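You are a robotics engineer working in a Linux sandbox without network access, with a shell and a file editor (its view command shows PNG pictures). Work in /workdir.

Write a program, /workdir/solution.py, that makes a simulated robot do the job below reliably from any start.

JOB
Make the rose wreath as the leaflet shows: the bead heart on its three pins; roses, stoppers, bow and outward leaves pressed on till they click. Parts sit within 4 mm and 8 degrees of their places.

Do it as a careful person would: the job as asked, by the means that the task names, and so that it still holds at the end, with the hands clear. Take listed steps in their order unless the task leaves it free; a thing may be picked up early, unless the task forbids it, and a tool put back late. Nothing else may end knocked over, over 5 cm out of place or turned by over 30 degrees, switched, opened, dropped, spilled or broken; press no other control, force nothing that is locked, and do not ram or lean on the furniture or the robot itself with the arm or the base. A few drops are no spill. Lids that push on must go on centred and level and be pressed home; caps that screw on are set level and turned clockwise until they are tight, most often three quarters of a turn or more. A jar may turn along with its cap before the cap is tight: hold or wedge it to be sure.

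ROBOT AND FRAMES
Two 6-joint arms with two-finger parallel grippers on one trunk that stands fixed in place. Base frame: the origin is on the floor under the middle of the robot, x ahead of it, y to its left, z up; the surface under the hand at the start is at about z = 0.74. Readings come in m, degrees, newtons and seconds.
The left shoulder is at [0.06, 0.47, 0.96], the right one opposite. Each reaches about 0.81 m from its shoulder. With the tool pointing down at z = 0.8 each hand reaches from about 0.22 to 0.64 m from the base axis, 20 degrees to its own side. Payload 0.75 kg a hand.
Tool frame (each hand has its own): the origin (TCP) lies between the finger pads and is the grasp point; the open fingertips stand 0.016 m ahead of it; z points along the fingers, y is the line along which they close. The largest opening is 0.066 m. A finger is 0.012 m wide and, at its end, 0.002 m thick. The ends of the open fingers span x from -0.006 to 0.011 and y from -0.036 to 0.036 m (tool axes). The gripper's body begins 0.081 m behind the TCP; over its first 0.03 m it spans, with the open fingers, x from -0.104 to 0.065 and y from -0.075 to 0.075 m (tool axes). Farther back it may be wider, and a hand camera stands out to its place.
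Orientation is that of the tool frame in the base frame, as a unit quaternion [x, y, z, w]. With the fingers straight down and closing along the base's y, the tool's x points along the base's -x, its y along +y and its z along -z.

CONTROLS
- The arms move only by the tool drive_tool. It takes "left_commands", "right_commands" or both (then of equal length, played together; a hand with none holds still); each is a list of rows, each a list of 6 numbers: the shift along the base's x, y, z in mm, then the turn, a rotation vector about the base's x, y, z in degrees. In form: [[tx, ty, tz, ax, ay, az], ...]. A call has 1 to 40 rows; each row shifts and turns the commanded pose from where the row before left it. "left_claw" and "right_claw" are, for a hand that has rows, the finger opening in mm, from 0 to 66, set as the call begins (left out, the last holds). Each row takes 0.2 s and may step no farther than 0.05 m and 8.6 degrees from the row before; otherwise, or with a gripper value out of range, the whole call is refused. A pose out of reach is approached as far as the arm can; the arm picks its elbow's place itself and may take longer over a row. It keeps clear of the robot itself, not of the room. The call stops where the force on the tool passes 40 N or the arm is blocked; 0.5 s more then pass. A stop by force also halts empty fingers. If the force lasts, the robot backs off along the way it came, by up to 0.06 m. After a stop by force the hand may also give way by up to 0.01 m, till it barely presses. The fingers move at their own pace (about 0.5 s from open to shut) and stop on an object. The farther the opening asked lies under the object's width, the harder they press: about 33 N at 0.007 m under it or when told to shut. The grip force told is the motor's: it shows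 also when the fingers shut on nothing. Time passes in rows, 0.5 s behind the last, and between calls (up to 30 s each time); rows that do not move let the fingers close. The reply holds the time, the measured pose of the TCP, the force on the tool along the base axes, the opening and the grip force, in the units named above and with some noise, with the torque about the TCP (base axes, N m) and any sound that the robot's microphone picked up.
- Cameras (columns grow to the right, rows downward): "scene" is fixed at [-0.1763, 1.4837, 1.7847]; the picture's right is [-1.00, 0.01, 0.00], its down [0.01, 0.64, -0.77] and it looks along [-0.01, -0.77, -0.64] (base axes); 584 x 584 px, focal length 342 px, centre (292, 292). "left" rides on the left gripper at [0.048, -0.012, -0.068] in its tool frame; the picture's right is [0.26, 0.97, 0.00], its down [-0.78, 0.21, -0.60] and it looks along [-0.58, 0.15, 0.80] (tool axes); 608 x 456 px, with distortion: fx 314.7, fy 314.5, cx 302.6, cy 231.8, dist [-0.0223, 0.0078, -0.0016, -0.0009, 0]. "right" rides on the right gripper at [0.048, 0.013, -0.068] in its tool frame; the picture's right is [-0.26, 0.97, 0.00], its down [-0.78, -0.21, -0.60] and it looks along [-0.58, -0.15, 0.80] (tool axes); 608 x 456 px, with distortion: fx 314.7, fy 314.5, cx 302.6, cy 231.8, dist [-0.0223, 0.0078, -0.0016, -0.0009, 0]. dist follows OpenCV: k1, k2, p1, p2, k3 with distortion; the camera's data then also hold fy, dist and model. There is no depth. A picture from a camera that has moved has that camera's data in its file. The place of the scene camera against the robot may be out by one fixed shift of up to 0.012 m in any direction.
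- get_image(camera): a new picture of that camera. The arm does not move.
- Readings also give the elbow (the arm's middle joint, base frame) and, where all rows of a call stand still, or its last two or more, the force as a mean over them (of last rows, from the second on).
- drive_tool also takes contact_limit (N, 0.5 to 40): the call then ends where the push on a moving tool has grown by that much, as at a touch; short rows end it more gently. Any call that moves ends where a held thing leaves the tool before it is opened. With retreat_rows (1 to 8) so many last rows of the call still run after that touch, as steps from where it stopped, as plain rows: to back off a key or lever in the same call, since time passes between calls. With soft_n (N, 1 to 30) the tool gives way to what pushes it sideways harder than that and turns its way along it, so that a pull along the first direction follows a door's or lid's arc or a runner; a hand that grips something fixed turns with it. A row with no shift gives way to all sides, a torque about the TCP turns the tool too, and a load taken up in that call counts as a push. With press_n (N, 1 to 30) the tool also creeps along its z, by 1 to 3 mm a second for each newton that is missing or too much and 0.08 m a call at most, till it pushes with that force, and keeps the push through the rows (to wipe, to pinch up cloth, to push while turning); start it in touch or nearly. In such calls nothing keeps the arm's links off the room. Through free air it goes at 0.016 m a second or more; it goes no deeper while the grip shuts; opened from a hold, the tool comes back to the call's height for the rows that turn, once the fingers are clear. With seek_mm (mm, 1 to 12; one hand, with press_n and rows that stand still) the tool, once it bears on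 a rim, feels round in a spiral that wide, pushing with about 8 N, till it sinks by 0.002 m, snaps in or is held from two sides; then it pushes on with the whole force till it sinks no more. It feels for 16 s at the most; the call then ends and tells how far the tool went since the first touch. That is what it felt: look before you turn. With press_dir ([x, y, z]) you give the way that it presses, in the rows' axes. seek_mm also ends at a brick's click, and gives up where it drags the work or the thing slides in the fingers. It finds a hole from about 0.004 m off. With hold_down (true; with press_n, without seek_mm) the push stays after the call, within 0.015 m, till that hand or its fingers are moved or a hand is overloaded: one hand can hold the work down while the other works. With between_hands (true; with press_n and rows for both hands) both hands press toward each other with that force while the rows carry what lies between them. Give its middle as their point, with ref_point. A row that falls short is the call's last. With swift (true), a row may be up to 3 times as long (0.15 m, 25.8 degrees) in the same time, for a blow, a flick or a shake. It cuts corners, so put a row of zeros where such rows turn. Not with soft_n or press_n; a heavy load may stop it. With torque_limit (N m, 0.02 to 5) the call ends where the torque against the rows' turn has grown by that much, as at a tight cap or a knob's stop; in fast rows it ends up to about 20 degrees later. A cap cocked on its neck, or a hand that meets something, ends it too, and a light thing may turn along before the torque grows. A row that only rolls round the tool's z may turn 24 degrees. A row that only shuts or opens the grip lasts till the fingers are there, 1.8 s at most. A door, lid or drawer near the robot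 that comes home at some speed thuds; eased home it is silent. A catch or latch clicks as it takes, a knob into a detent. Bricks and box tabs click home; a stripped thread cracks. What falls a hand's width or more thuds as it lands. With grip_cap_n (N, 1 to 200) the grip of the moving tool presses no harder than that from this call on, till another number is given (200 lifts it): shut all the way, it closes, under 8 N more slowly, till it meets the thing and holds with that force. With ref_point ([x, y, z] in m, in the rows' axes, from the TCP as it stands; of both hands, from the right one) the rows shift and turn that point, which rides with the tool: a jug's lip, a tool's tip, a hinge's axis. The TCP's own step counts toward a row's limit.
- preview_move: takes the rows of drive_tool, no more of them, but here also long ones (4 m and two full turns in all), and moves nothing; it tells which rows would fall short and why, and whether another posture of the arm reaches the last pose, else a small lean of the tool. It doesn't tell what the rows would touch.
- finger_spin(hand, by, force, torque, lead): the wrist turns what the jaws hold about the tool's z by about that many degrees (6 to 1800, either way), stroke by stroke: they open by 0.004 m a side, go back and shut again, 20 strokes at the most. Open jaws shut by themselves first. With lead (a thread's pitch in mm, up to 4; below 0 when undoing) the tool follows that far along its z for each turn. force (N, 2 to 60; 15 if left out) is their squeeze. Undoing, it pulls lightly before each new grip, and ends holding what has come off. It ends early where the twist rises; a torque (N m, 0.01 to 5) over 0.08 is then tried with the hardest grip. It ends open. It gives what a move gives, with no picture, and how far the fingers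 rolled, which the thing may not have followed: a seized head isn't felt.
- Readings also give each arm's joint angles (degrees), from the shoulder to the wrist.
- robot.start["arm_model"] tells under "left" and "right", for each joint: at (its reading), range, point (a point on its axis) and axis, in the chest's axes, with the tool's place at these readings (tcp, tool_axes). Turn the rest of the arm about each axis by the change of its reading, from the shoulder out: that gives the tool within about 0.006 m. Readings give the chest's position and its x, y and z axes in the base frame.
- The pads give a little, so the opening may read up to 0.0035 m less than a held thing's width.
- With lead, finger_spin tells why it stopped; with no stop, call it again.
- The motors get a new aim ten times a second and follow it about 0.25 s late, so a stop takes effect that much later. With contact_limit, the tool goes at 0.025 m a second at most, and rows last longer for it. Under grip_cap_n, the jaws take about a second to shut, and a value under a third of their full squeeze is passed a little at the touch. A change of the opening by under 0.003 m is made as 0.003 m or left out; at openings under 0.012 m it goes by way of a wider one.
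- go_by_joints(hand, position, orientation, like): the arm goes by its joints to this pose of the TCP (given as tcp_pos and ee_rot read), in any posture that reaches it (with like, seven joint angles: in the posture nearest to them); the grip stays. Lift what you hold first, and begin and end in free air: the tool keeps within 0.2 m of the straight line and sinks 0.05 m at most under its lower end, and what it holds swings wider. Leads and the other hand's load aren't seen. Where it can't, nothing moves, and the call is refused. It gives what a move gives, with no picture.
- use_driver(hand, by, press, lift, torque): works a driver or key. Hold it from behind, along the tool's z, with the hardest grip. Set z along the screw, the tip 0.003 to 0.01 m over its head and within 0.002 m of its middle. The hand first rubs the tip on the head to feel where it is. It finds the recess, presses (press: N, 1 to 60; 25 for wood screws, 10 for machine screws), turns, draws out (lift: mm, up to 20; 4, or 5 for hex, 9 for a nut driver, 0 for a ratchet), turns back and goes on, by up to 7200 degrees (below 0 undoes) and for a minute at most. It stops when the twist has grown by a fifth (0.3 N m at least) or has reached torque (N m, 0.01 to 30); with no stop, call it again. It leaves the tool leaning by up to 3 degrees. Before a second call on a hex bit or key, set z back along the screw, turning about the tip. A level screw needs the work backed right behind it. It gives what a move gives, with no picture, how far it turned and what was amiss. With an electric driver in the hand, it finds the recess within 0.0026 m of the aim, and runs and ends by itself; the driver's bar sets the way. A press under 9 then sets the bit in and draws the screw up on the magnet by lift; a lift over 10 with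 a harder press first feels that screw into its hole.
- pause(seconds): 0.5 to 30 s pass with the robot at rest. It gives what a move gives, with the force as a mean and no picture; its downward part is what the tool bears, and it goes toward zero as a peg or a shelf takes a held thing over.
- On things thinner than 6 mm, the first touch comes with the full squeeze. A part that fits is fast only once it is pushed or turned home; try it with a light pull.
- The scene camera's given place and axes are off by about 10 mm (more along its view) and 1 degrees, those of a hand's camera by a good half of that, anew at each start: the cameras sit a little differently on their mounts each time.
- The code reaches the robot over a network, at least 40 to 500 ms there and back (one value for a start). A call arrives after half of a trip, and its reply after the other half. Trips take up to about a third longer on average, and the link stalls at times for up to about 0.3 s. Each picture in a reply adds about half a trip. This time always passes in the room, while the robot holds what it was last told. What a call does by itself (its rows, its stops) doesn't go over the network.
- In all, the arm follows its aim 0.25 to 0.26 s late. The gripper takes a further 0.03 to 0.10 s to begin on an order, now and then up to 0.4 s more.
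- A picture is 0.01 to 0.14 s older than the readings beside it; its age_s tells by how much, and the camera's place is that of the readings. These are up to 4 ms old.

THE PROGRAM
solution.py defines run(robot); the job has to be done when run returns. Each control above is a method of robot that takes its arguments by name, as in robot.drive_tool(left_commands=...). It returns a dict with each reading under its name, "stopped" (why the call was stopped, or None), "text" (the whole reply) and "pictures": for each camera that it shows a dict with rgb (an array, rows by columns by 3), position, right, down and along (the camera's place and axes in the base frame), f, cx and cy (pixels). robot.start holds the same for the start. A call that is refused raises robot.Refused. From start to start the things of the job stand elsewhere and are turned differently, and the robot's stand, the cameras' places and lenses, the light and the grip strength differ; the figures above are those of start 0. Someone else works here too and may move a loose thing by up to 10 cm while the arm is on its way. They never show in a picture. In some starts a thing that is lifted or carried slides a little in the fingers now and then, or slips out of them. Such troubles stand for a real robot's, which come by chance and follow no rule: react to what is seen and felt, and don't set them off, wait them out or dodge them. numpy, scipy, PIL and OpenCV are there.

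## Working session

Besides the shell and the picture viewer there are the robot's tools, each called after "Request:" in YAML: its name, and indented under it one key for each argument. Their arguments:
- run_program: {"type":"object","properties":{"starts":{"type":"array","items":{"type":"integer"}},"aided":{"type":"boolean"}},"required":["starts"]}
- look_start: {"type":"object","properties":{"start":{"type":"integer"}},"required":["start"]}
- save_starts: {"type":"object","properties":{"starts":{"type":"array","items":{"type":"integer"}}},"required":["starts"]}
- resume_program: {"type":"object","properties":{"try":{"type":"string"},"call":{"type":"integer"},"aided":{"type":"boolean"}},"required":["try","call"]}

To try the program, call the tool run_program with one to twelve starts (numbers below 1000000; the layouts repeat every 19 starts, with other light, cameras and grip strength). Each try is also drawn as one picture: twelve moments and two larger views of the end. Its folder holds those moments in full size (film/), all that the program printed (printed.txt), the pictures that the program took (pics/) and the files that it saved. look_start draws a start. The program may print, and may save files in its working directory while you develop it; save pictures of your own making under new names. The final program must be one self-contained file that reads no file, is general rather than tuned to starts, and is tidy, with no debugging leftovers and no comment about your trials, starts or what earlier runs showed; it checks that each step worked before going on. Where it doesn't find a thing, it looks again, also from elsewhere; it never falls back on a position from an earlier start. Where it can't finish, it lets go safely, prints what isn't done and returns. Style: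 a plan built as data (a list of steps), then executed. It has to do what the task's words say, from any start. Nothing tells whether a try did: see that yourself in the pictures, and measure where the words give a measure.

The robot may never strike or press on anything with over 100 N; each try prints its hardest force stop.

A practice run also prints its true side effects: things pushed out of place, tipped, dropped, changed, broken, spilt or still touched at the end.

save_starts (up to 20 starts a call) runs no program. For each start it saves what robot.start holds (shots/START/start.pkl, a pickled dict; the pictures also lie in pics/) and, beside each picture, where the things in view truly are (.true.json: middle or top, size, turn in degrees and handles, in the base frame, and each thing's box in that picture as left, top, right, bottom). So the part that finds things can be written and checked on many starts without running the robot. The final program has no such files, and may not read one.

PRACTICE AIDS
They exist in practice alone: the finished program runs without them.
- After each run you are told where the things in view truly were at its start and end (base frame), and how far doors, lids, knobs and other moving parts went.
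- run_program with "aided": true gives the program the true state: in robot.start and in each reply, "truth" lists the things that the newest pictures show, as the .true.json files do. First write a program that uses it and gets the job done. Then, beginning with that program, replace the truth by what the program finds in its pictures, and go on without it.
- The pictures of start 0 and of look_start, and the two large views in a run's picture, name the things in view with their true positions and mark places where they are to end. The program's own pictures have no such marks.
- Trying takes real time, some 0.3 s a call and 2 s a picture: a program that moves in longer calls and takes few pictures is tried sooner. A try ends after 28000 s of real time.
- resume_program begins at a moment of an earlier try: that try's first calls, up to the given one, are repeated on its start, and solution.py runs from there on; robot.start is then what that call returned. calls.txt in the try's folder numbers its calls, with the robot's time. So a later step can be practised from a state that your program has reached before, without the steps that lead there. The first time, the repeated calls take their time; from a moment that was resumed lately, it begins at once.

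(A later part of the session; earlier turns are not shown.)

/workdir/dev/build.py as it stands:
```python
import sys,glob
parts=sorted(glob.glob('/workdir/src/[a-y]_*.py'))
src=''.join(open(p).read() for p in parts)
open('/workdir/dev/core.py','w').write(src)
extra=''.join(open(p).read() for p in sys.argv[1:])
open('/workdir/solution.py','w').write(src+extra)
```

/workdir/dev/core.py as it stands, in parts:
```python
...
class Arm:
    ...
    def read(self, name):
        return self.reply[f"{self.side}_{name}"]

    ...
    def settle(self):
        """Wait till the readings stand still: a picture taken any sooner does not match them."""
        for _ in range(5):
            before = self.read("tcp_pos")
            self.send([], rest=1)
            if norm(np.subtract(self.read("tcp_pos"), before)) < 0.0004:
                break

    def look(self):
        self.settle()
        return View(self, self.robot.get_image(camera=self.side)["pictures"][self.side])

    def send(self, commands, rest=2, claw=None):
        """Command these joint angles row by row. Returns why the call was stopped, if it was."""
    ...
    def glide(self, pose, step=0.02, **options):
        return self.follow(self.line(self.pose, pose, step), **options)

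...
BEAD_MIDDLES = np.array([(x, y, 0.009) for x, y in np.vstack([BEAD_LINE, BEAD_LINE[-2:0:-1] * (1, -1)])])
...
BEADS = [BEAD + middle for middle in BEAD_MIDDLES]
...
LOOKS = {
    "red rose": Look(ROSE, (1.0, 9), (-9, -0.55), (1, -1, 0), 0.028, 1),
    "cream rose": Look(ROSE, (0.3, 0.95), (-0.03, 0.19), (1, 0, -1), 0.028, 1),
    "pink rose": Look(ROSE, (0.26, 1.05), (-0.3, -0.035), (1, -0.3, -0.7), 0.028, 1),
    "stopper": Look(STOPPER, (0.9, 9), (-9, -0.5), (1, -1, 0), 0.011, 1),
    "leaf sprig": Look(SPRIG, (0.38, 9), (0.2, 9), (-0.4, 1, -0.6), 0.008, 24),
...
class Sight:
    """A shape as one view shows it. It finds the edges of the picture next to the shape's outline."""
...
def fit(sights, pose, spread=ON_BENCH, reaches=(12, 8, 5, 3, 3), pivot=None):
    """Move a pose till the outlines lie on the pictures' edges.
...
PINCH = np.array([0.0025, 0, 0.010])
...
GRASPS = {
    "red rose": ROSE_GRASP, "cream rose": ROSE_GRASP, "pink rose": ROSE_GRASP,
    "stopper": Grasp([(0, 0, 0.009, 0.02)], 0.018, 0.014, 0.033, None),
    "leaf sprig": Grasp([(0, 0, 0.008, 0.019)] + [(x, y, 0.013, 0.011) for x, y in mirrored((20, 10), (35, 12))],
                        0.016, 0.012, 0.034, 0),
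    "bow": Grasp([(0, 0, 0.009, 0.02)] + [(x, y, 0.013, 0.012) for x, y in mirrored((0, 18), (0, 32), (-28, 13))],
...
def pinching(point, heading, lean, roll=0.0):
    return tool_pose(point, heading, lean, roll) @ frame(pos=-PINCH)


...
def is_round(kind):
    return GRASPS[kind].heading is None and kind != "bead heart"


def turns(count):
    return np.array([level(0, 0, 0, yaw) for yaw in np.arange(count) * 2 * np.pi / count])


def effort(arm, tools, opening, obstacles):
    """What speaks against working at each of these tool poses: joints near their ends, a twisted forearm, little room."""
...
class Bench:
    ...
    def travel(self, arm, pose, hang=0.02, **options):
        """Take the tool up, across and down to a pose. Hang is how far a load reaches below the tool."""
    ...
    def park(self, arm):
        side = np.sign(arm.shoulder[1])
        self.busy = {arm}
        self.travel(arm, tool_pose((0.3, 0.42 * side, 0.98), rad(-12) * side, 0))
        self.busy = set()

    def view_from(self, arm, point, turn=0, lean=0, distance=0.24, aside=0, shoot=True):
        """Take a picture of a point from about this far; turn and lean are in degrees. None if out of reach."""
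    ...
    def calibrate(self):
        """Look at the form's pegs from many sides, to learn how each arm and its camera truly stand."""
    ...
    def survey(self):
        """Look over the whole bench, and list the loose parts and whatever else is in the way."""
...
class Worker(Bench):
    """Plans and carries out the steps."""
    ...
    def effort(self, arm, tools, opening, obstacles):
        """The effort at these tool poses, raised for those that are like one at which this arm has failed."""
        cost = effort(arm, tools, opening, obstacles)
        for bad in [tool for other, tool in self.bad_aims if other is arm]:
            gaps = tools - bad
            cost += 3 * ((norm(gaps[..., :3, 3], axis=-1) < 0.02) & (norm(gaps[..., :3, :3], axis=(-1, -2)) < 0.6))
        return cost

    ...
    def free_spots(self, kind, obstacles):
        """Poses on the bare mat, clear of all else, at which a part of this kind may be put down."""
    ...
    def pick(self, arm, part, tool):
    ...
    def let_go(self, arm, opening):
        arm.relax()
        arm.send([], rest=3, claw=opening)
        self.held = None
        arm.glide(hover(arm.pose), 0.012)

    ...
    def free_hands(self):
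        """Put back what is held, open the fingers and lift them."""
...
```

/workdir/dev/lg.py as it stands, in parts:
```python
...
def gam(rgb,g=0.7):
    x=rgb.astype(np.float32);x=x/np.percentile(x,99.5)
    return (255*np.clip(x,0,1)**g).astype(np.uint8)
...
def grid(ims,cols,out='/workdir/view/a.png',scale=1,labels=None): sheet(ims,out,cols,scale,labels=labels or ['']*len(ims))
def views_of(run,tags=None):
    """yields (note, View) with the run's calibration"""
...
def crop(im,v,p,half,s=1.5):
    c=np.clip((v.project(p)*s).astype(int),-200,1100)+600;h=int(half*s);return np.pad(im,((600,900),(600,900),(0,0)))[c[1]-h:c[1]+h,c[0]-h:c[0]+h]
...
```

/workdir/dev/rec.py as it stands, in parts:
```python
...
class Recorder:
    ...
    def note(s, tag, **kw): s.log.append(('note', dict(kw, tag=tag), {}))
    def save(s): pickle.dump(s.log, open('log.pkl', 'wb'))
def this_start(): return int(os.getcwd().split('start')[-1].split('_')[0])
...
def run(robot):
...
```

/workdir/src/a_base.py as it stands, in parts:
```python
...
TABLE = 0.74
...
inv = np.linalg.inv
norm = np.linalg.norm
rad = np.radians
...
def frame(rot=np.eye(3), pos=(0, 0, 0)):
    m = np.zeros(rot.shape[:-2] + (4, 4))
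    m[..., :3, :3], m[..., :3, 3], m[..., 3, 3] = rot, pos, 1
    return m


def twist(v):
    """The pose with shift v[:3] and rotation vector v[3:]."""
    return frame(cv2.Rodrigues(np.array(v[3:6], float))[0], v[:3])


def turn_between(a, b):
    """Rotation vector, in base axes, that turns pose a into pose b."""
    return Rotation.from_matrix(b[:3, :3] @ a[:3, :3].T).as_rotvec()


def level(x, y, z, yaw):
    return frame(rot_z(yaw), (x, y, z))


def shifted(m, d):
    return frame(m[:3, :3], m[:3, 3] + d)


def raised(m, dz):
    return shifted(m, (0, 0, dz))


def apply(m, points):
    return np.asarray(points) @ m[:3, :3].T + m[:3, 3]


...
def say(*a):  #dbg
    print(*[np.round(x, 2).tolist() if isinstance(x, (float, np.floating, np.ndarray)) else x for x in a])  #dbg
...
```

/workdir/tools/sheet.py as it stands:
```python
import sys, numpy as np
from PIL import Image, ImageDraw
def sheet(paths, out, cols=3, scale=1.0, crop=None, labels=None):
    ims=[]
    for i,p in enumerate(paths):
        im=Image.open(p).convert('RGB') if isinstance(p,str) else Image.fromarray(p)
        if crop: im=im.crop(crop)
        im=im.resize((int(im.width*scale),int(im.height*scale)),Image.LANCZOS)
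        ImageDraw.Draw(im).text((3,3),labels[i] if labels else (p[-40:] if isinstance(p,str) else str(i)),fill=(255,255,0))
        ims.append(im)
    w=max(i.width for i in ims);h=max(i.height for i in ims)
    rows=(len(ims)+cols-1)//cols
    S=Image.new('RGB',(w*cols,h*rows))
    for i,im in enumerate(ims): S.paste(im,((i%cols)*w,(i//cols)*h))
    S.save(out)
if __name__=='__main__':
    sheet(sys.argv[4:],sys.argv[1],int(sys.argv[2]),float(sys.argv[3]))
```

```bash
cd /workdir && cat > dev/e10.py <<'EOF'
def heart_tests(w):
    arm,helper=w.arms
    part=[p for p in w.parts if p.kind=='bead heart'][0]
    tests=[(8,10,0,200,1),(8,10,0,14,1),(8,10,0.003,200,1),(8,10,-0.0015,14,1),(7,0,0,14,1),(9,0,0,200,1),(13,0,0,200,0),(13,0,-0.0015,200,1),(13,0,0,200,1)]
    for bead,lean,dz,cap,fast in tests:
      try:
        i=bead;before,(x,y,_),after=BEAD_MIDDLES[i-1],BEAD_MIDDLES[i],BEAD_MIDDLES[i+1];along=after-before
        tool=part.pose@pinching((x,y,0.0098+dz),np.arctan2(along[1],along[0]),rad(lean))
        w.robot.drive_tool(left_commands=[[0]*6],grip_cap_n=cap)
        held=w.pick(arm,part,tool)
        if held is None: continue
        arm.send([],rest=5)
        w.busy=set();w.view_from(helper,apply(part.pose,(0.03,0,0.05)),lean=35,distance=0.4,shoot=False);w.busy={arm}
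        def see(tag):
            arm.settle();note('watch',grip=held.grip,tool=arm.pose,form=w.form);view=helper.look()
            pivot=held.pose@inv(held.first_grip)@frame(pos=PINCH);sights=[Sight(view,BEADS,(0,0.5,0.5))];spread=np.array([0.003,0.003,0.003,0.04,0.04,0.03])
            r=max((fit(sights,pivot@twist((0,0,0,*rad(t)))@inv(pivot)@held.pose,spread,pivot=pivot) for t in itertools.product((0,8,-8),(0,10,-10),(0,))),key=lambda r:r.quality)
            say('TEST',bead,lean,dz,cap,fast,tag,np.degrees(turn_between(held.first_grip,inv(arm.pose)@r.pose)),'q',r.quality,'w',arm.read('grip_width')*1e3,'g',arm.read('grasp_force'),'depth',apply(held.first_grip,BEAD_MIDDLES[i])*1e3)
        t0=arm.pose;see('down')
        st=arm.glide(raised(t0,0.1),0.03 if fast else 0.005);see('up '+str(st)[:30])
        if held.there:
            arm.glide(shifted(t0,(0,0.05,0.1)),0.035,rest=0);arm.glide(shifted(t0,(0,0,0.1)),0.035);arm.send([],rest=30);see('later')
            arm.glide(raised(t0,0.002),0.01,rest=3)
        w.let_go(arm,0.03)
        w.robot.save()
      except Trouble as t:
        say('TROUBLE',str(t));w.free_hands();w.survey();part=[p for p in w.parts if p.kind=='bead heart'][0]
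def tip_tests(w,tests):
    for kind,tilt,drop in tests:
      try:
        grasp=GRASPS[kind];look=LOOKS[kind];best=None
        ways=np.array([pinching((0,0,grasp.height+0.002),rad(h),rad(l)) for h in([0] if is_round(kind) else (0,180) if kind=='leaf sprig' else (90,270,0,180)) for l in range(-60,61,6)])
        obstacles=w.obstacles();spots=w.free_spots('bow',obstacles)[::8][:14]
        for part in [p for p in w.parts if p.kind==kind and not getattr(p,'used',0)]:
            ob=w.obstacles(part)
            for arm in w.arms:
                tools=part.pose@turns(24 if is_round(kind) else 1)[:,None]@ways;pick=effort(arm,tools,grasp.opening,ob)
                for k in np.flatnonzero(np.isfinite(pick.min(0))):
                    for sg in(1,-1):
                        R=frame(Rotation.from_rotvec(ways[k][:3,1]*rad(tilt)*sg).as_matrix());low=apply(R,np.vstack(look.pieces))[:,2].min()
                        poses=np.array([frame(pos=s[:3,3]) for s in spots])[:,None]@turns(12)@raised(R,-low+drop)
                        c=effort(arm,poses@ways[k],grasp.opening,obstacles);tot=c.min()+pick[:,k].min()
                        if best is None or tot<best[0]: best=(tot,arm,part,tools[pick[:,k].argmin(),k],poses.reshape(-1,4,4)[c.argmin()])
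        say('TEST',kind,tilt,drop,best and best[0])
        if best is None or not np.isfinite(best[0]): continue
        _,arm,part,tool,pose=best;way=inv(part.pose)@tool
        held=w.pick(arm,part,tool)
        if held is None: continue
        goal=pose@way
        w.travel(arm,raised(goal,0.05),hang=0.05);arm.glide(raised(goal,0.012),0.01);arm.glide(raised(goal,0.003),0.005,rest=3)
        say('  at',(arm.pose-goal)[:3,3]*1e3,np.degrees(turn_between(goal,arm.pose)),'q',np.degrees(arm.joints),'lean',np.degrees(np.arccos(-tool[2,2])),np.degrees(np.arccos(-goal[2,2])))
        w.let_go(arm,0.066);part.pose=level(*apply(pose,(0,0,0.02))[:2],TABLE,0);part.used=1
        for turn,lean in((0,0),(70,20),(-70,20)):
            note('tipped',kind=kind,tilt=tilt,drop=drop,pose=pose);w.view_from(arm,apply(part.pose,(0,0,0.015)),turn,lean,0.2)
        T=[t for t in w.robot.truth or [] if norm(np.array(t['centre'][:2])-part.pose[:2,3])<0.06];say('  truth',[(t['name'],t['centre'],t['size'],t['yaw']) for t in T],arm.sounds[-8:])
        w.robot.save()
      except Trouble as t:
        say('TROUBLE',str(t));w.free_hands()
def go(robot):
    S=this_start();w=Worker(robot);w.calibrate();w.survey()
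    if S in(13,2): heart_tests(w)
    elif S==3: tip_tests(w,[('red rose',35,0),('pink rose',55,0),('cream rose',75,0),('pink rose',95,0),('red rose',0,0.09),('cream rose',10,0.09),('pink rose',20,0)])
    elif S==4: tip_tests(w,[('stopper',50,0),('stopper',90,0),('stopper',10,0.09),('leaf sprig',90,0),('leaf sprig',10,0.09),('leaf sprig',100,0.04),('bow',90,0)])
    else: tip_tests(w,[('pink rose',105,0),('cream rose',110,0.03),('red rose',100,0.06),('pink rose',20,0.09),('pink rose',0,0.09),('bow',105,0.03),('leaf sprig',110,0.03)])
    for a in list(w.busy): w.park(a)
EOF
python3 dev/build.py dev/rec.py dev/e10.py && python3 -c "import solution"
```

```text
(no output)
```

Request:
run_program:
  starts: [13,2,3,4,5]
  aided: true

```text
start 13: the program ran to its end; ended at 544 s after 362 calls; force stops 0; side effects: none; picture: runs/018_start13/film.png
truly, at the start (base frame, m): pegged heart form middle [0.392, 0.07, 0.762], turned -90.0 degrees; leaf sprig middle [0.244, 0.347, 0.75], turned -91.0 degrees; leaf sprig middle [0.311, 0.195, 0.75], turned -67.0 degrees; leaf sprig middle [0.566, 0.501, 0.75], turned -46.0 degrees; leaf sprig middle [0.564, 0.368, 0.75], turned -58.0 degrees; eyelet bead heart middle [0.372, 0.432, 0.747], turned -89.0 degrees; cream silk rose middle [0.342, -0.293, 0.76], turned -55.0 degrees; cream silk rose middle [0.256, -0.155, 0.76], turned -52.0 degrees; cream silk rose middle [0.586, -0.281, 0.76], turned -38.0 degrees; pink silk rose middle [0.247, -0.33, 0.76], turned 77.0 degrees; pink silk rose middle [0.466, -0.313, 0.76], turned -14.0 degrees; red silk rose middle [0.243, -0.241, 0.76], turned -170.0 degrees; red silk rose middle [0.574, -0.193, 0.76], turned -142.0 degrees; pink silk rose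 middle [0.44, -0.154, 0.76], turned 86.0 degrees; pink silk rose middle [0.49, -0.229, 0.76], turned 5.0 degrees; pink silk rose middle [0.541, -0.375, 0.76], turned -142.0 degrees
truly, at the end (base frame, m): pegged heart form middle [0.392, 0.07, 0.762], turned -90.0 degrees; leaf sprig middle [0.244, 0.347, 0.75], turned -91.0 degrees; leaf sprig middle [0.311, 0.195, 0.75], turned -67.0 degrees; leaf sprig middle [0.566, 0.501, 0.75], turned -46.0 degrees; leaf sprig middle [0.564, 0.368, 0.75], turned -58.0 degrees; eyelet bead heart middle [0.359, 0.419, 0.747], turned -89.0 degrees; cream silk rose middle [0.342, -0.293, 0.76], turned -55.0 degrees; cream silk rose middle [0.256, -0.155, 0.76], turned -52.0 degrees; cream silk rose middle [0.586, -0.281, 0.76], turned -38.0 degrees; pink silk rose middle [0.247, -0.33, 0.76], turned 77.0 degrees; pink silk rose middle [0.466, -0.313, 0.76], turned -14.0 degrees; red silk rose middle [0.243, -0.241, 0.76], turned -170.0 degrees; red stopper middle [0.574, 0.296, 0.75], turned 110.0 degrees; red stopper middle [0.43, 0.388, 0.75], turned -91.0 degrees; red stopper middle [0.526, 0.276, 0.75], turned 53.0 degrees; pink bow middle [0.356, -0.128, 0.75], turned -99.0 degrees

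start 2: the program ran to its end; ended at 564 s after 364 calls; force stops 0; side effects: none; picture: runs/018_start2/film.png
truly, at the start (base frame, m): pegged heart form middle [0.356, 0.07, 0.762], turned -90.0 degrees; leaf sprig middle [0.256, 0.297, 0.75], turned -84.0 degrees; leaf sprig middle [0.255, 0.177, 0.75], turned -132.0 degrees; leaf sprig middle [0.524, 0.342, 0.75], turned 121.0 degrees; leaf sprig middle [0.56, 0.517, 0.75], turned -77.0 degrees; eyelet bead heart middle [0.34, 0.427, 0.747], turned -87.0 degrees; cream silk rose middle [0.503, -0.315, 0.76], turned 10.0 degrees; cream silk rose middle [0.358, -0.179, 0.76], turned -157.0 degrees; cream silk rose middle [0.425, -0.326, 0.76], turned -3.0 degrees; pink silk rose middle [0.246, -0.208, 0.76], turned -179.0 degrees; pink silk rose middle [0.558, -0.123, 0.76], turned -20.0 degrees; red silk rose middle [0.235, -0.363, 0.76], turned -21.0 degrees; red silk rose middle [0.436, -0.185, 0.76], turned -108.0 degrees; pink silk rose middle [0.523, -0.236, 0.76], turned 54.0 degrees; pink silk rose middle [0.61, -0.314, 0.76], turned -6.0 degrees; pink silk rose middle [0.317, -0.348, 0.76], turned -44.0 degrees
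truly, at the end (base frame, m): pegged heart form middle [0.427, 0.13, 0.762], turned -91.0 degrees; leaf sprig middle [0.256, 0.297, 0.75], turned -84.0 degrees; leaf sprig middle [0.255, 0.177, 0.75], turned -132.0 degrees; leaf sprig middle [0.524, 0.342, 0.75], turned 121.0 degrees; leaf sprig middle [0.56, 0.517, 0.75], turned -77.0 degrees; eyelet bead heart middle [0.34, 0.422, 0.747], turned -87.0 degrees; cream silk rose middle [0.503, -0.315, 0.76], turned 10.0 degrees; pink silk rose middle [0.246, -0.208, 0.76], turned -179.0 degrees; pink silk rose middle [0.558, -0.123, 0.76], turned -20.0 degrees; red silk rose middle [0.235, -0.363, 0.76], turned -21.0 degrees; pink silk rose middle [0.61, -0.314, 0.76], turned -6.0 degrees; pink silk rose middle [0.317, -0.348, 0.76], turned -44.0 degrees; red stopper middle [0.588, 0.287, 0.75], turned -27.0 degrees; red stopper middle [0.408, 0.389, 0.75], turned -96.0 degrees; red stopper middle [0.724, 0.331, 0.75], turned -36.0 degrees; masking tape middle [0.686, 0.42, 0.752], turned -90.0 degrees

start 3: the program ran to its end; ended at 502 s after 272 calls; force stops 0; side effects: none; picture: runs/018_start3/film.png
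truly, at the start (base frame, m): pegged heart form middle [0.392, 0.07, 0.762], turned -90.0 degrees; leaf sprig middle [0.352, 0.399, 0.75], turned -108.0 degrees; leaf sprig middle [0.305, 0.189, 0.75], turned -101.0 degrees; leaf sprig middle [0.636, 0.54, 0.75], turned 14.0 degrees; leaf sprig middle [0.573, 0.425, 0.75], turned -90.0 degrees; eyelet bead heart middle [0.37, 0.408, 0.747], turned -90.0 degrees; cream silk rose middle [0.429, -0.146, 0.76], turned -80.0 degrees; cream silk rose middle [0.25, -0.233, 0.76], turned 95.0 degrees; cream silk rose middle [0.529, -0.189, 0.76], turned 88.0 degrees; pink silk rose middle [0.597, -0.284, 0.76], turned 150.0 degrees; pink silk rose middle [0.633, -0.183, 0.76], turned -17.0 degrees; red silk rose middle [0.288, -0.315, 0.76], turned 160.0 degrees; red silk rose middle [0.372, -0.38, 0.76], turned -81.0 degrees; pink silk rose middle [0.339, -0.167, 0.76], turned -118.0 degrees; pink silk rose middle [0.258, -0.145, 0.76], turned -2.0 degrees; pink silk rose middle [0.44, -0.228, 0.76], turned 159.0 degrees
truly, at the end (base frame, m): pegged heart form middle [0.392, 0.07, 0.762], turned -90.0 degrees; leaf sprig middle [0.352, 0.399, 0.75], turned -108.0 degrees; leaf sprig middle [0.305, 0.189, 0.75], turned -101.0 degrees; leaf sprig middle [0.636, 0.54, 0.75], turned 14.0 degrees; leaf sprig middle [0.573, 0.425, 0.75], turned -90.0 degrees; eyelet bead heart middle [0.37, 0.408, 0.747], turned -90.0 degrees; cream silk rose middle [0.351, -0.113, 0.76], turned 11.0 degrees; cream silk rose middle [0.247, -0.107, 0.759], turned 25.0 degrees; cream silk rose middle [0.535, -0.19, 0.76], turned 86.0 degrees; pink silk rose middle [0.254, -0.254, 0.76], turned 177.0 degrees; pink silk rose middle [0.633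, -0.183, 0.76], turned -17.0 degrees; red silk rose middle [0.324, -0.255, 0.759], turned -159.0 degrees; red silk rose middle [0.349, -0.194, 0.76], turned -22.0 degrees; pink silk rose middle [0.26, -0.164, 0.759], turned 61.0 degrees; pink silk rose middle [0.551, -0.13, 0.759], turned 39.0 degrees; pink silk rose middle [0.44, -0.228, 0.76], turned 159.0 degrees

start 4: the program ran to its end; ended at 463 s after 236 calls; force stops 2, the hardest at 47 N; side effects: rw leaf1 on the floor; rw stud1 on the floor; picture: runs/018_start4/film.png
truly, at the start (base frame, m): pegged heart form middle [0.392, 0.07, 0.762], turned -90.0 degrees; leaf sprig middle [0.255, 0.32, 0.75], turned -80.0 degrees; leaf sprig middle [0.327, 0.215, 0.75], turned -84.0 degrees; leaf sprig middle [0.577, 0.466, 0.75], turned 90.0 degrees; leaf sprig middle [0.536, 0.309, 0.75], turned 84.0 degrees; eyelet bead heart middle [0.356, 0.415, 0.747], turned -89.0 degrees; cream silk rose middle [0.515, -0.327, 0.76], turned 85.0 degrees; cream silk rose middle [0.323, -0.151, 0.76], turned 156.0 degrees; cream silk rose middle [0.467, -0.176, 0.76], turned 166.0 degrees; pink silk rose middle [0.298, -0.282, 0.76], turned 71.0 degrees; pink silk rose middle [0.394, -0.22, 0.76], turned 94.0 degrees; red silk rose middle [0.336, -0.359, 0.76], turned 154.0 degrees; red silk rose middle [0.602, -0.284, 0.76], turned 101.0 degrees; pink silk rose middle [0.552, -0.167, 0.76], turned -25.0 degrees; pink silk rose middle [0.521, -0.252, 0.76], turned 114.0 degrees; pink silk rose middle [0.443, -0.293, 0.76], turned 171.0 degrees
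truly, at the end (base frame, m): pegged heart form middle [0.393, 0.071, 0.762], turned -90.0 degrees; leaf sprig middle [0.364, -0.145, 0.758], turned -124.0 degrees; leaf sprig middle [0.577, 0.466, 0.75], turned 90.0 degrees; leaf sprig middle [0.224, -0.15, 0.75], turned 26.0 degrees; eyelet bead heart middle [0.357, 0.418, 0.747], turned -89.0 degrees; cream silk rose middle [0.515, -0.327, 0.76], turned 85.0 degrees; cream silk rose middle [0.312, -0.158, 0.76], turned 157.0 degrees; cream silk rose middle [0.467, -0.176, 0.76], turned 166.0 degrees; pink silk rose middle [0.298, -0.282, 0.76], turned 71.0 degrees; pink silk rose middle [0.394, -0.22, 0.76], turned 94.0 degrees; red silk rose middle [0.336, -0.359, 0.76], turned 154.0 degrees; red silk rose middle [0.602, -0.284, 0.76], turned 101.0 degrees; pink silk rose middle [0.552, -0.167, 0.76], turned -25.0 degrees; pink silk rose middle [0.521, -0.252, 0.76], turned 114.0 degrees; pink silk rose middle [0.425, -0.374, 0.76], turned 14.0 degrees; red stopper middle [0.222, 0.144, 0.749], turned -148.0 degrees

start 5: the program ran to its end; ended at 520 s after 271 calls; force stops 0; side effects: none; picture: runs/018_start5/film.png
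truly, at the start (base frame, m): pegged heart form middle [0.392, 0.07, 0.762], turned -90.0 degrees; leaf sprig middle [0.243, 0.331, 0.75], turned -92.0 degrees; leaf sprig middle [0.253, 0.175, 0.75], turned -113.0 degrees; leaf sprig middle [0.562, 0.356, 0.75], turned 14.0 degrees; eyelet bead heart middle [0.354, 0.424, 0.747], turned -87.0 degrees; cream silk rose middle [0.349, -0.191, 0.76], turned -107.0 degrees; cream silk rose middle [0.256, -0.156, 0.76], turned -40.0 degrees; cream silk rose middle [0.354, -0.398, 0.76], turned -125.0 degrees; pink silk rose middle [0.255, -0.239, 0.76], turned 43.0 degrees; pink silk rose middle [0.465, -0.151, 0.76], turned 86.0 degrees; red silk rose middle [0.439, -0.271, 0.76], turned -30.0 degrees; pink silk rose middle [0.596, -0.338, 0.76], turned -10.0 degrees; pink silk rose middle [0.548, -0.228, 0.76], turned -4.0 degrees; pink silk rose middle [0.462, -0.37, 0.76], turned -171.0 degrees; red stopper middle [0.553, 0.431, 0.75], turned 150.0 degrees; red stopper middle [0.429, 0.389, 0.75], turned -66.0 degrees
truly, at the end (base frame, m):
```

```bash
cd /workdir; for s in 13 2; do echo "== $s"; grep -E "^TEST|TROUBLE|Traceback" runs/018_start$s/out.txt | cut -c1-190; done
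```

```text
== 13
TEST 8 10 0 200 1 down [-0.2, -0.61, 0.19] q 0.79 w 13.2 g 25.2 depth [4.4, -0.04, 13.8]
TEST 8 10 0 200 1 up None [-0.6, -0.98, -0.45] q 0.56 w 13.2 g 24.5 depth [4.4, -0.04, 13.8]
TEST 8 10 0 200 1 later [-0.91, -1.26, -0.2] q 0.58 w 13.2 g 24.6 depth [4.4, -0.04, 13.8]
TEST 8 10 0 14 1 down [-0.05, -0.55, 0.18] q 0.78 w 13.4 g 14.0 depth [4.42, -0.07, 11.84]
TEST 8 10 0 14 1 up None [8.97, -11.2, -0.17] q 0.2 w 13.4 g 14.6 depth [4.42, -0.07, 11.84]
TEST 8 10 0 14 1 later [7.76, -10.56, 0.2] q 0.22 w 13.4 g 14.4 depth [4.42, -0.07, 11.84]
TEST 8 10 0.0 200 1 down [0.0, -0.63, 0.12] q 0.79 w 13.2 g 24.8 depth [3.15, -0.12, 14.73]
TEST 8 10 0.0 200 1 up None [-0.3, -0.6, -0.23] q 0.61 w 13.2 g 24.7 depth [3.15, -0.12, 14.73]
TEST 8 10 0.0 200 1 later [-0.17, -1.27, -0.11] q 0.62 w 13.2 g 25.0 depth [3.15, -0.12, 14.73]
TEST 8 10 -0.0 14 1 down [-0.11, -0.67, 0.09] q 0.78 w 13.4 g 14.9 depth [3.35, -0.12, 10.25]
TEST 8 10 -0.0 14 1 up None [-9.22, -12.28, 1.04] q 0.25 w 13.4 g 14.7 depth [3.35, -0.12, 10.25]
TEST 8 10 -0.0 14 1 later [-0.18, -10.07, -0.29] q 0.22 w 13.4 g 14.5 depth [3.35, -0.12, 10.25]
TEST 7 0 0 14 1 down [0.06, -0.48, 0.01] q 0.79 w 13.4 g 14.5 depth [1.04, -0.05, 10.99]
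TEST 7 0 0 14 1 up None [-0.51, -0.4, -0.38] q 0.61 w 13.4 g 14.3 depth [1.04, -0.05, 10.99]
TEST 7 0 0 14 1 later [-0.69, -0.86, -0.31] q 0.62 w 13.4 g 14.8 depth [1.04, -0.05, 10.99]
TEST 9 0 0 200 1 down [-0.17, -0.64, 0.1] q 0.78 w 13.2 g 24.5 depth [2.0, -0.12, 12.0]
TEST 9 0 0 200 1 up None [-7.47, -12.76, 0.93] q 0.2 w 13.2 g 25.7 depth [2.0, -0.12, 12.0]
TEST 9 0 0 200 1 later [-8.63, 0.93, 0.47] q 0.2 w 13.2 g 25.1 depth [2.0, -0.12, 12.0]
TEST 13 0 0 200 0 down [-0.17, -0.25, -0.11] q 0.79 w 13.2 g 24.0 depth [1.32, -0.21, 11.29]
TEST 13 0 0 200 0 up None [-6.26, -11.55, -1.79] q 0.43 w 13.2 g 25.1 depth [1.32, -0.21, 11.29]
TEST 13 0 0 200 0 later [-6.97, -12.9, -1.27] q 0.38 w 13.2 g 24.8 depth [1.32, -0.21, 11.29]
TEST 13 0 -0.0 200 1 down [-0.37, -0.37, -0.12] q 0.79 w 13.2 g 25.3 depth [2.46, -0.19, 9.83]
TEST 13 0 -0.0 200 1 up None [8.63, 9.84, -0.96] q 0.28 w 13.2 g 25.1 depth [2.46, -0.19, 9.83]
TEST 13 0 -0.0 200 1 later [8.89, 9.68, -0.47] q 0.25 w 13.2 g 24.8 depth [2.46, -0.19, 9.83]
TEST 13 0 0 200 1 down [-0.52, -0.59, -0.1] q 0.78 w 13.2 g 25.3 depth [1.41, -0.22, 11.09]
TEST 13 0 0 200 1 up None [8.87, 9.11, -0.99] q 0.27 w 13.2 g 24.8 depth [1.41, -0.22, 11.09]
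TEST 13 0 0 200 1 later [1.55, 8.37, 1.17] q 0.28 w 13.2 g 24.8 depth [1.41, -0.22, 11.09]
== 2
TEST 8 10 0 200 1 down [-0.62, -0.56, 0.21] q 0.76 w 13.0 g 33.1 depth [2.9, -0.12, 11.25]
TEST 8 10 0 200 1 up None [-0.63, -0.67, -0.31] q 0.55 w 13.0 g 33.9 depth [2.9, -0.12, 11.25]
TEST 8 10 0 200 1 later [-0.6, -0.73, 0.12] q 0.58 w 13.0 g 32.7 depth [2.9, -0.12, 11.25]
TEST 8 10 0 14 1 down [-0.51, -0.42, 0.36] q 0.78 w 13.4 g 13.4 depth [3.15, -0.1, 11.0]
TEST 8 10 0 14 1 up None [-7.71, -11.12, -0.88] q 0.29 w 13.4 g 13.8 depth [3.15, -0.1, 11.0]
TEST 8 10 0 14 1 later [-0.81, -9.36, -1.15] q 0.28 w 13.4 g 13.8 depth [3.15, -0.1, 11.0]
TEST 8 10 0.0 200 1 down [-0.41, -0.56, 0.18] q 0.77 w 13.0 g 33.1 depth [3.52, -0.13, 14.24]
TEST 8 10 0.0 200 1 up None [-0.59, -0.75, 0.01] q 0.61 w 13.0 g 32.6 depth [3.52, -0.13, 14.24]
TEST 8 10 0.0 200 1 later [-0.64, -1.12, 0.19] q 0.63 w 13.0 g 33.1 depth [3.52, -0.13, 14.24]
TEST 8 10 -0.0 14 1 down [-0.36, -0.52, 0.17] q 0.76 w 13.4 g 13.8 depth [4.45, -0.15, 9.45]
TEST 8 10 -0.0 14 1 up None [-0.33, -9.75, -2.06] q 0.3 w 13.4 g 13.6 depth [4.45, -0.15, 9.45]
TEST 8 10 -0.0 14 1 later [-8.67, -10.46, -1.41] q 0.27 w 13.4 g 14.2 depth [4.45, -0.15, 9.45]
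TEST 7 0 0 14 1 down [-0.55, -0.55, 0.11] q 0.76 w 13.4 g 11.7 depth [2.18, -0.12, 11.2]
TEST 7 0 0 14 1 up None [0.58, -8.68, 0.06] q 0.33 w 13.4 g 11.7 depth [2.18, -0.12, 11.2]
TEST 7 0 0 14 1 later [8.99, -0.01, 0.27] q 0.28 w 13.4 g 11.9 depth [2.18, -0.12, 11.2]
TEST 9 0 0 200 1 down [-0.63, -0.47, 0.08] q 0.77 w 13.0 g 33.1 depth [2.7, -0.08, 11.73]
TEST 9 0 0 200 1 up None [-1.95, -7.6, -0.3] q 0.61 w 13.0 g 32.8 depth [2.7, -0.08, 11.73]
TEST 9 0 0 200 1 later [-2.27, -8.8, -0.11] q 0.62 w 13.0 g 33.0 depth [2.7, -0.08, 11.73]
TEST 13 0 0 200 0 down [-0.46, -0.05, 0.14] q 0.78 w 13.0 g 32.9 depth [2.1, -0.15, 9.73]
TEST 13 0 0 200 0 up None [8.71, 0.42, -0.66] q 0.32 w 13.0 g 33.2 depth [2.1, -0.15, 9.73]
TEST 13 0 0 200 0 later [0.61, 8.76, 1.53] q 0.32 w 13.0 g 33.1 depth [2.1, -0.15, 9.73]
TEST 13 0 -0.0 200 1 down [-0.59, -0.12, 0.26] q 0.78 w 13.0 g 33.3 depth [1.31, -0.13, 8.57]
TEST 13 0 -0.0 200 1 up None [-8.39, -16.13, -0.12] q 0.5 w 13.0 g 32.7 depth [1.31, -0.13, 8.57]
TEST 13 0 -0.0 200 1 later [-8.09, -15.07, 0.04] q 0.4 w 13.0 g 33.2 depth [1.31, -0.13, 8.57]
TEST 13 0 0 200 1 down [-0.53, -0.25, 0.23] q 0.78 w 13.0 g 32.4 depth [3.01, -0.12, 11.84]
TEST 13 0 0 200 1 up None [8.36, 9.97, -0.91] q 0.32 w 13.0 g 33.4 depth [3.01, -0.12, 11.84]
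TEST 13 0 0 200 1 later [8.76, 10.13, -0.16] q 0.31 w 13.0 g 32.6 depth [3.01, -0.12, 11.84]
```

```bash
cd /workdir && for s in 3 4 5; do echo "== $s"; grep -E "^TEST|TROUBLE|Traceback|^  at|truth" runs/018_start$s/out.txt | cut -c1-200; done
```

```text
== 3
TEST red rose 35 0 0.01
  at [0.24, 1.22, 6.63] [-0.21, -0.39, 0.13] q [47.26, 18.6, 130.26, -36.77, 25.34, -11.13] lean 30.0 16.71
  truth [('red silk rose', [0.324, -0.255, 0.759], [0.045, 0.045, 0.04], -159.0)] 
TEST pink rose 55 0 0.19
  at [0.5, -0.7, 3.19] [-0.01, -0.37, -0.25] q [40.31, 45.43, 84.94, -47.05, 23.34, -17.75] lean 36.0 36.44
  truth [('pink silk rose', [0.551, -0.13, 0.759], [0.045, 0.045, 0.04], 39.0)] 
TEST cream rose 75 0 0.35
  at [0.19, -0.12, 3.05] [0.14, 0.21, -0.39] q [43.04, 56.38, 74.92, 46.0, 89.0, 138.18] lean 48.0 57.85
  truth [('cream silk rose', [0.247, -0.107, 0.759], [0.045, 0.045, 0.04], 25.0)] 
TEST pink rose 95 0 2.76
  at [-0.67, 0.85, 2.99] [0.19, -0.01, 0.06] q [38.63, 47.92, 85.11, 24.04, 89.54, -155.81] lean 48.0 47.0
  truth [('pink silk rose', [0.26, -0.164, 0.759], [0.045, 0.045, 0.04], 61.0)] 
TEST red rose 0 0.09 0.0
  at [-0.77, 0.03, 2.35] [-0.1, -0.09, -0.14] q [42.15, 17.75, 107.1, 2.48, 53.51, -54.0] lean 6.0 6.0
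  truth [('red silk rose', [0.349, -0.194, 0.76], [0.045, 0.045, 0.04], -22.0)] 
TEST cream rose 10 0.09 0.0
  at [-0.78, -0.15, 2.98] [-0.13, 0.04, 0.41] q [50.4, 26.16, 92.39, -1.3, 59.65, -58.75] lean 6.0 4.48
  truth [('cream silk rose', [0.351, -0.113, 0.76], [0.045, 0.045, 0.04], 11.0)] thud
TEST pink rose 20 0 0.0
  at [1.88, 0.45, 9.37] [0.4, -0.05, -0.28] q [41.82, 20.77, 123.96, 8.6, 45.99, -28.86] lean 12.0 11.26
  truth [('pink silk rose', [0.254, -0.254, 0.76], [0.045, 0.045, 0.04], 177.0), ('red silk rose', [0.324, -0.255, 0.759], [0.045, 0.045, 0.04], -159.0)] thud
== 4
TEST stopper 50 0 0.0
  at [0.72, 0.12, 3.51] [-0.02, -0.03, 0.18] q [-59.03, 47.65, 83.15, 1.47, 86.61, -16.12] lean 12.0 38.5
  truth [] 
TEST stopper 90 0 6.7
  at [2.43, -2.39, 38.28] [-0.36, 1.99, -0.35] q [-21.84, 49.52, 103.01, -53.07, 90.98, -138.92] lean 36.0 72.91
  truth [] 
TEST stopper 10 0.09 0.01
  at [0.61, 0.7, 2.94] [0.05, 0.02, 0.08] q [-70.23, 50.74, 47.9, -5.18, 72.35, 3.06] lean 18.0 8.72
  truth [] ud, thud
TEST leaf sprig 90 0 12.27
  at [-0.09, 1.39, 3.07] [-0.27, 0.09, 0.16] q [-61.73, 57.92, 64.3, 3.27, 14.73, -8.41] lean 48.0 42.0
  truth [('leaf sprig', [0.364, -0.145, 0.758], [0.047, 0.055, 0.019], -124.0)] ud, thud
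TEST leaf sprig 10 0.09 0.08
  at [0.93, 0.34, 0.52] [0.07, 0.15, 0.53] q [-76.52, 53.39, 45.18, 5.4, 59.71, -21.51] lean 12.0 22.0
  truth [('leaf sprig', [0.224, -0.15, 0.75], [0.047, 0.055, 0.019], 26.0)] thudthud
TEST leaf sprig 100 0.04 3.18
  at [1.47, -0.42, 1.44] [-0.07, -0.29, -0.02] q [-29.97, 47.51, 93.69, -29.1, 97.15, 160.05] lean 36.0 64.0
  truth [] thudthud
TEST bow 90 0 2.74
TROUBLE the fingers did not get down to the bow
== 5
TEST pink rose 105 0 5.47
  at [0.17, 0.29, 2.84] [0.21, 0.01, 0.09] q [71.55, 55.93, 71.04, -37.58, 90.22, 143.78] lean 54.0 51.0
  truth [('pink silk rose', [0.339, -0.13, 0.759], [0.045, 0.045, 0.04], -69.0)] 
TEST cream rose 110 0.03 4.0
  at [-22.75, -30.27, 77.36] [11.39, -79.38, -2.22] q [-53.29, 51.53, 71.47, 3.99, 125.36, 29.26] lean 48.0 114.18
  truth [] thud
TEST red rose 100 0.06 2.19
  at [-2.85, -1.65, 8.73] [4.04, -1.02, 2.67] q [21.32, 44.08, 85.99, 37.54, 95.79, 175.03] lean 48.0 58.83
  truth [] 
TEST pink rose 20 0.09 0.0
  at [0.89, 1.06, 4.16] [0.06, -0.06, 0.16] q [36.79, 36.63, 74.66, -3.9, 52.76, -94.63] lean 18.0 14.43
  truth [] 
TEST pink rose 0 0.09 0.0
  at [-0.8, -0.19, 2.77] [-0.17, -0.02, 0.23] q [45.17, 11.5, 117.01, -0.13, 55.91, 14.61] lean 6.0 6.0
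  truth [] 
TEST bow 105 0.03 3.6
  at [0.26, 0.22, 3.1] [0.22, -0.32, 0.02] q [22.24, 49.56, 100.09, 21.37, 107.14, -167.73] lean 24.0 81.0
  truth [] 
TEST leaf sprig 110 0.03 19.25
  at [-0.51, 0.53, 2.29] [-0.18, 0.26, -0.05] q [-44.82, 66.05, 60.65, -68.46, 96.14, 130.58] lean 30.0 80.0
  truth [] thud
```

```bash
cd /workdir && cat > dev/an57.py <<'EOF'
from lg import *
ims=[];labs=[]
for run in('018_start3','018_start5','018_start4'):
  V,arms,form=views_of(run,('tipped',))
  for v in V:
    if int(run[-1])!=4 and 'rose' not in v.note['kind'] and 0: continue
    p=apply(v.note['pose'],(0,0,0.02));p[2]=TABLE+0.015
    im=crop(cv2.resize(gam(v.rgb,0.7),None,fx=0.8,fy=0.8,interpolation=cv2.INTER_AREA),v,p,88,0.8);ims.append(cv2.resize(im,(140,140)));labs.append(f"{v.note['kind'][:4]}{v.note['tilt']} {v.note['drop']}")
grid(ims,9,labels=labs)
EOF
cd dev; python3 an57.py; grep -E "^   form|^survey|^calib|^form" ../runs/018_start2/out.txt | cut -c1-120
```

```text
form guess 6.58 2
calib left 8 0.1 [-6.57, -1.1, 3.84] [0.25, -0.29, -0.11, -0.0, -0.0, 0.13, -2.01, 0.52, 2.68]
calib right 12 0.1 [8.93, 0.01, -7.48] [0.0, -0.21, -0.22, -0.08, 0.15, 0.07, 1.44, -2.53, -2.38]
   form [3.72, -2.77] 0.08 q 0.17 817
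   form [11.27, 1.0] 0.37 q 0.2 811
   form [11.64, 5.68] 0.57 q 0.19 802
   form [-2.3, 8.03] 0.36 q 0.11 788
   form [-5.9, -3.85] 0.27 q 0.08 763
   form [-0.56, -9.42] 0.68 q 0.16 814
   form [6.28, -5.42] 0.68 q 0.16 821
   form [-0.09, 0.27] -0.26 q 0.87 996
survey {'red rose': [[242.0, -362.0], [438.0, -184.0]], 'cream rose': [[506.0, -312.0], [428.0, -326.0], [358.0, -178.0]
```

View /workdir/view/a.png

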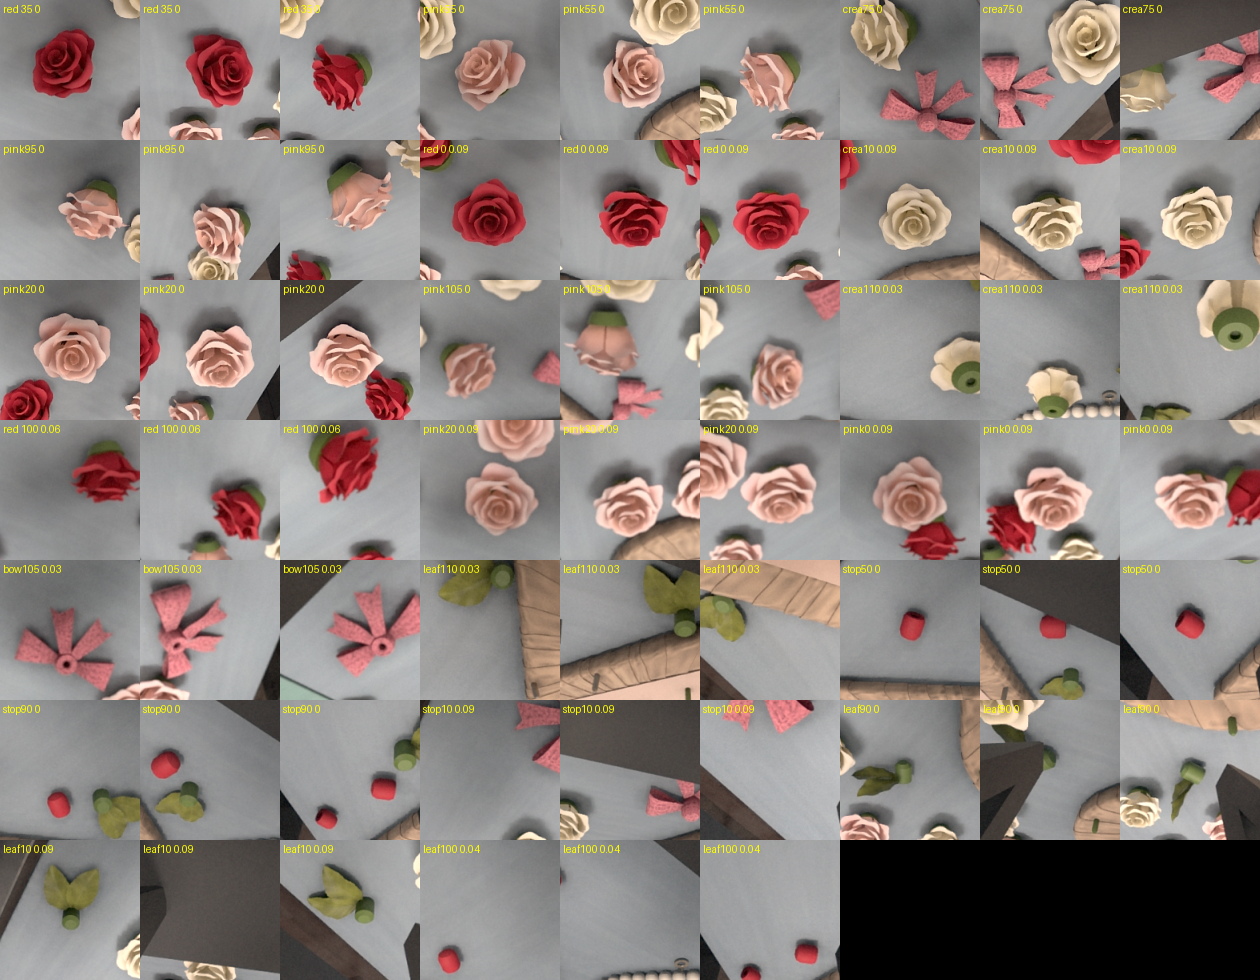

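```bash
cd /workdir && cat runs/016_start9/solution.py runs/016_start9/printed.txt | cut -c1-200; echo; cat runs/015_start11/printed.txt | head -10| cut -c1-200; for f in runs/01[1478]*/out.txt; do grep -m1 -oE " g [0-9.]+" $f | tr '\n' ' '; done; echo; sed -n '/^red rose \[30.0, -27/,/TROUBLE/p' runs/017_start16/out.txt | cut -c1-200 | head -8; grep -B3 -A3 "no pink rose is in sight" runs/017_start16/out.txt | cut -c1-250 | head -9;  grep -B4 "TROUBLE the fingers did not get down to the stopper" runs/017_start13/out.txt | cut -c1-200
```

```text
import numpy as np
def run(robot):
    h=min(('left','right'),key=lambda h:robot.start[h+'_grip_width'])
    def tr():
        t=robot.get_image(camera='scene')['truth']
        print([(x['name'][:6],x['centre'],x['yaw']) for x in t if 'form' in x['name'] or x['centre'][2]>0.775])
    tr()
    for i in range(2):
        r=robot.drive_tool(**{h+'_commands':[[0,0,0,0,0,2.0]]*5+[[0.0]*6]*3});print(r[h+'_ee_rot'],r[h+'_wrist_torque'],r.get('heard'));tr()
    r=robot.drive_tool(**{h+'_commands':[[5,0,0,0,0,0]]*6+[[0.0]*6]*3});print(r[h+'_tcp_pos'],r[h+'_ft_force']);tr()
    r=robot.drive_tool(**{h+'_commands':[[0,0,4,0,0,0]]*8+[[0.0]*6]*3});print(r[h+'_tcp_pos'],r[h+'_ft_force'],r.get('heard'));tr()
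[('pegged', [0.392, 0.068, 0.762], -90.0), ('red si', [0.413, 0.095, 0.784], 119.0)]
[-0.554, 0.808, 0.107, 0.168] [0.26, 0.02, -0.11] None
[('pegged', [0.392, 0.065, 0.762], -87.0), ('red si', [0.411, 0.093, 0.784], 129.0)]
[-0.624, 0.756, 0.123, 0.156] [-0.08, 0.03, -0.12] None
[('pegged', [0.391, 0.063, 0.762], -82.0), ('red si', [0.408, 0.093, 0.784], 139.0)]
[0.4273, 0.0948, 0.7985] [-6.2, -6.9, 0.8]
[('pegged', [0.413, 0.067, 0.762], -82.0), ('red si', [0.43, 0.097, 0.784], 139.0)]
[0.4276, 0.0947, 0.7985] [-5.8, -5.9, 1.8] None
[('pegged', [0.413, 0.067, 0.762], -82.0), ('red si', [0.43, 0.097, 0.784], 139.0)]

pic [0.3702 0.0334 0.9006] 0.106
pic [0.3702 0.0334 0.9005] 0.096
pic [0.3702 0.0335 0.9006] 0.109
468.8 [0.4179, 0.09, 0.8623] [58.2, 55.8, 0.0, 41.1, -2.9, 57.9, -3.2] [-4.2, -7.6, -0.5]
pic [0.3707 0.0346 0.9022] 0.089
469.6 [0.4179, 0.0901, 0.8624] [58.2, 55.9, 0.0, 41.1, -2.9, 57.9, -3.2] [-3.0, -7.8, 0.0]
pic [0.3707 0.0347 0.9023] 0.102
470.5 [0.4179, 0.0902, 0.8625] [58.2, 55.9, 0.0, 41.0, -2.9, 57.9, -3.2] [-4.2, -7.8, -0.1]
pic [0.3707 0.0348 0.9023] 0.091
471.3 [0.4179, 0.0903, 0.8625] [58.2, 55.9, 0.0, 41.0, -2.9, 57.9, -3.2] [-4.3, -6.7, 0.5]
 g 32.9  g 33.2  g 32.8  g 29.3  g 33.1  g 31.7  g 32.9  g 32.8  g 30.1  g 32.4  g 31.9  g 33.2  g 25.6  g 32.6  g 32.6  g 32.9  g 33.0  g 30.0  g 25.1  g 32.7  g 33.0  g 29.1  g 32.7 
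red rose [30.0, -27.0] right from [224.0, -372.0] cost 0.27 lean 0.0 via None call 114
   inspect [0.1, 0.17] 0.94 162
   at [-1.11, -0.23, 22.94] 0.6
red rose: the fingers did not get down to the red rose
TROUBLE the fingers did not get down to the red rose call 122 [(None, 'snap', 0.06, [0.221, -0.372, 0.799])]
red rose [30.0, -27.0] right from [224.0, -372.0] cost 0.74 lean 10.0 via None call 150
   inspect [-0.57, 0.41] 0.95 170
   at [0.67, 1.3, 0.51] 0.6
     press 4 [-1.31, -1.37, 1.33] rot [-0.4, 0.2, -0.0] F [-2.4, -1.5, 8.1] 
     press 8 [-1.03, -1.22, 0.44] rot [-0.4, 0.0, 0.0] F [1.9, 2.6, 10.4] snap
   drawn [5.4, 6.7, -0.0] [6.24, 6.59, 0.04]
pink rose: no pink rose is in sight and in reach
TROUBLE no pink rose is in sight and in reach call 416 [(None, 'snap', 0.0515, [0.442, -0.076, 0.85])]
   form [-1.48, -2.37] 1.2 q 0.89 793
survey {'red rose': [], 'cream rose': [], 'pink rose': [[392.0, -276.0]], 'bead heart': [[294.0, 374.0]], 'leaf sprig': [[208.0, 181.0], [481.0, 293.0], [479.0, 448.0], [283.0, 355.0]], 'bow': [[262.0, -88.0]], 'stopper': [[464.0, 356.0], [564.0, 284
pink rose [78.0, 91.0] right from [392.0, -276.0] cost 5.47 lean 0.0 via [228.0, 84.0] call 444
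stopper [-46.0, -85.0] left from [548.0, 386.0] cost 11.06 lean 0.0 via [340.0, 4.0] call 753
   inspect [0.91, 1.99] 0.66 46
   at [-3.02, 0.6, -6.35] 0.6
stopper: the fingers did not get down to the stopper
TROUBLE the fingers did not get down to the stopper call 762 [(None, 'snapthud', 0.0328, [0.546, 0.386, 0.758])]
```

```bash
cd /workdir && cat /tmp/ed.py; cat > dev/an57.py <<'EOF'
from lg import *
import pickle
G=[]
for run in('018_start3','018_start5','018_start4'):
  V,arms,form=views_of(run,('tipped',));last=None
  for v in V:
    key=(v.note['kind'],v.note['tilt'],v.note['drop'])
    if key!=last: G.append((run,key,[]));last=key
    G[-1][2].append(v)
pickle.dump(G,open('/tmp/tipped.pkl','wb'))
ims=[];labs=[]
for i,j in((7,1),(7,0),(8,2),(3,2),(12,0),(12,1),(14,0),(14,2),(15,2),(15,1),(17,0),(17,2)):
    run,key,vs=G[i];v=vs[j];p=apply(v.note['pose'],(0,0,0.02));p[2]=TABLE+0.015
    ims.append(crop(cv2.resize(gam(v.rgb,0.7),None,fx=1.6,fy=1.6,interpolation=cv2.INTER_CUBIC),v,p,95,1.6));labs.append(str((i,key)))
grid(ims,4,labels=labs)
EOF
cd dev; python3 an57.py
```

```text
def sub(path,old,new,count=1):
    s=open(path).read();assert s.count(old)>=1,(path,old);assert count!=1 or s.count(old)==1,(path,old,s.count(old))
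    open(path,'w').write(s.replace(old,new))
def between(path,a,b,new):
    s=open(path).read();assert s.count(a)==1,(a,s.count(a));i=s.index(a);j=s.index(b,i+1)
    open(path,'w').write(s[:i]+new+s[j:])
```

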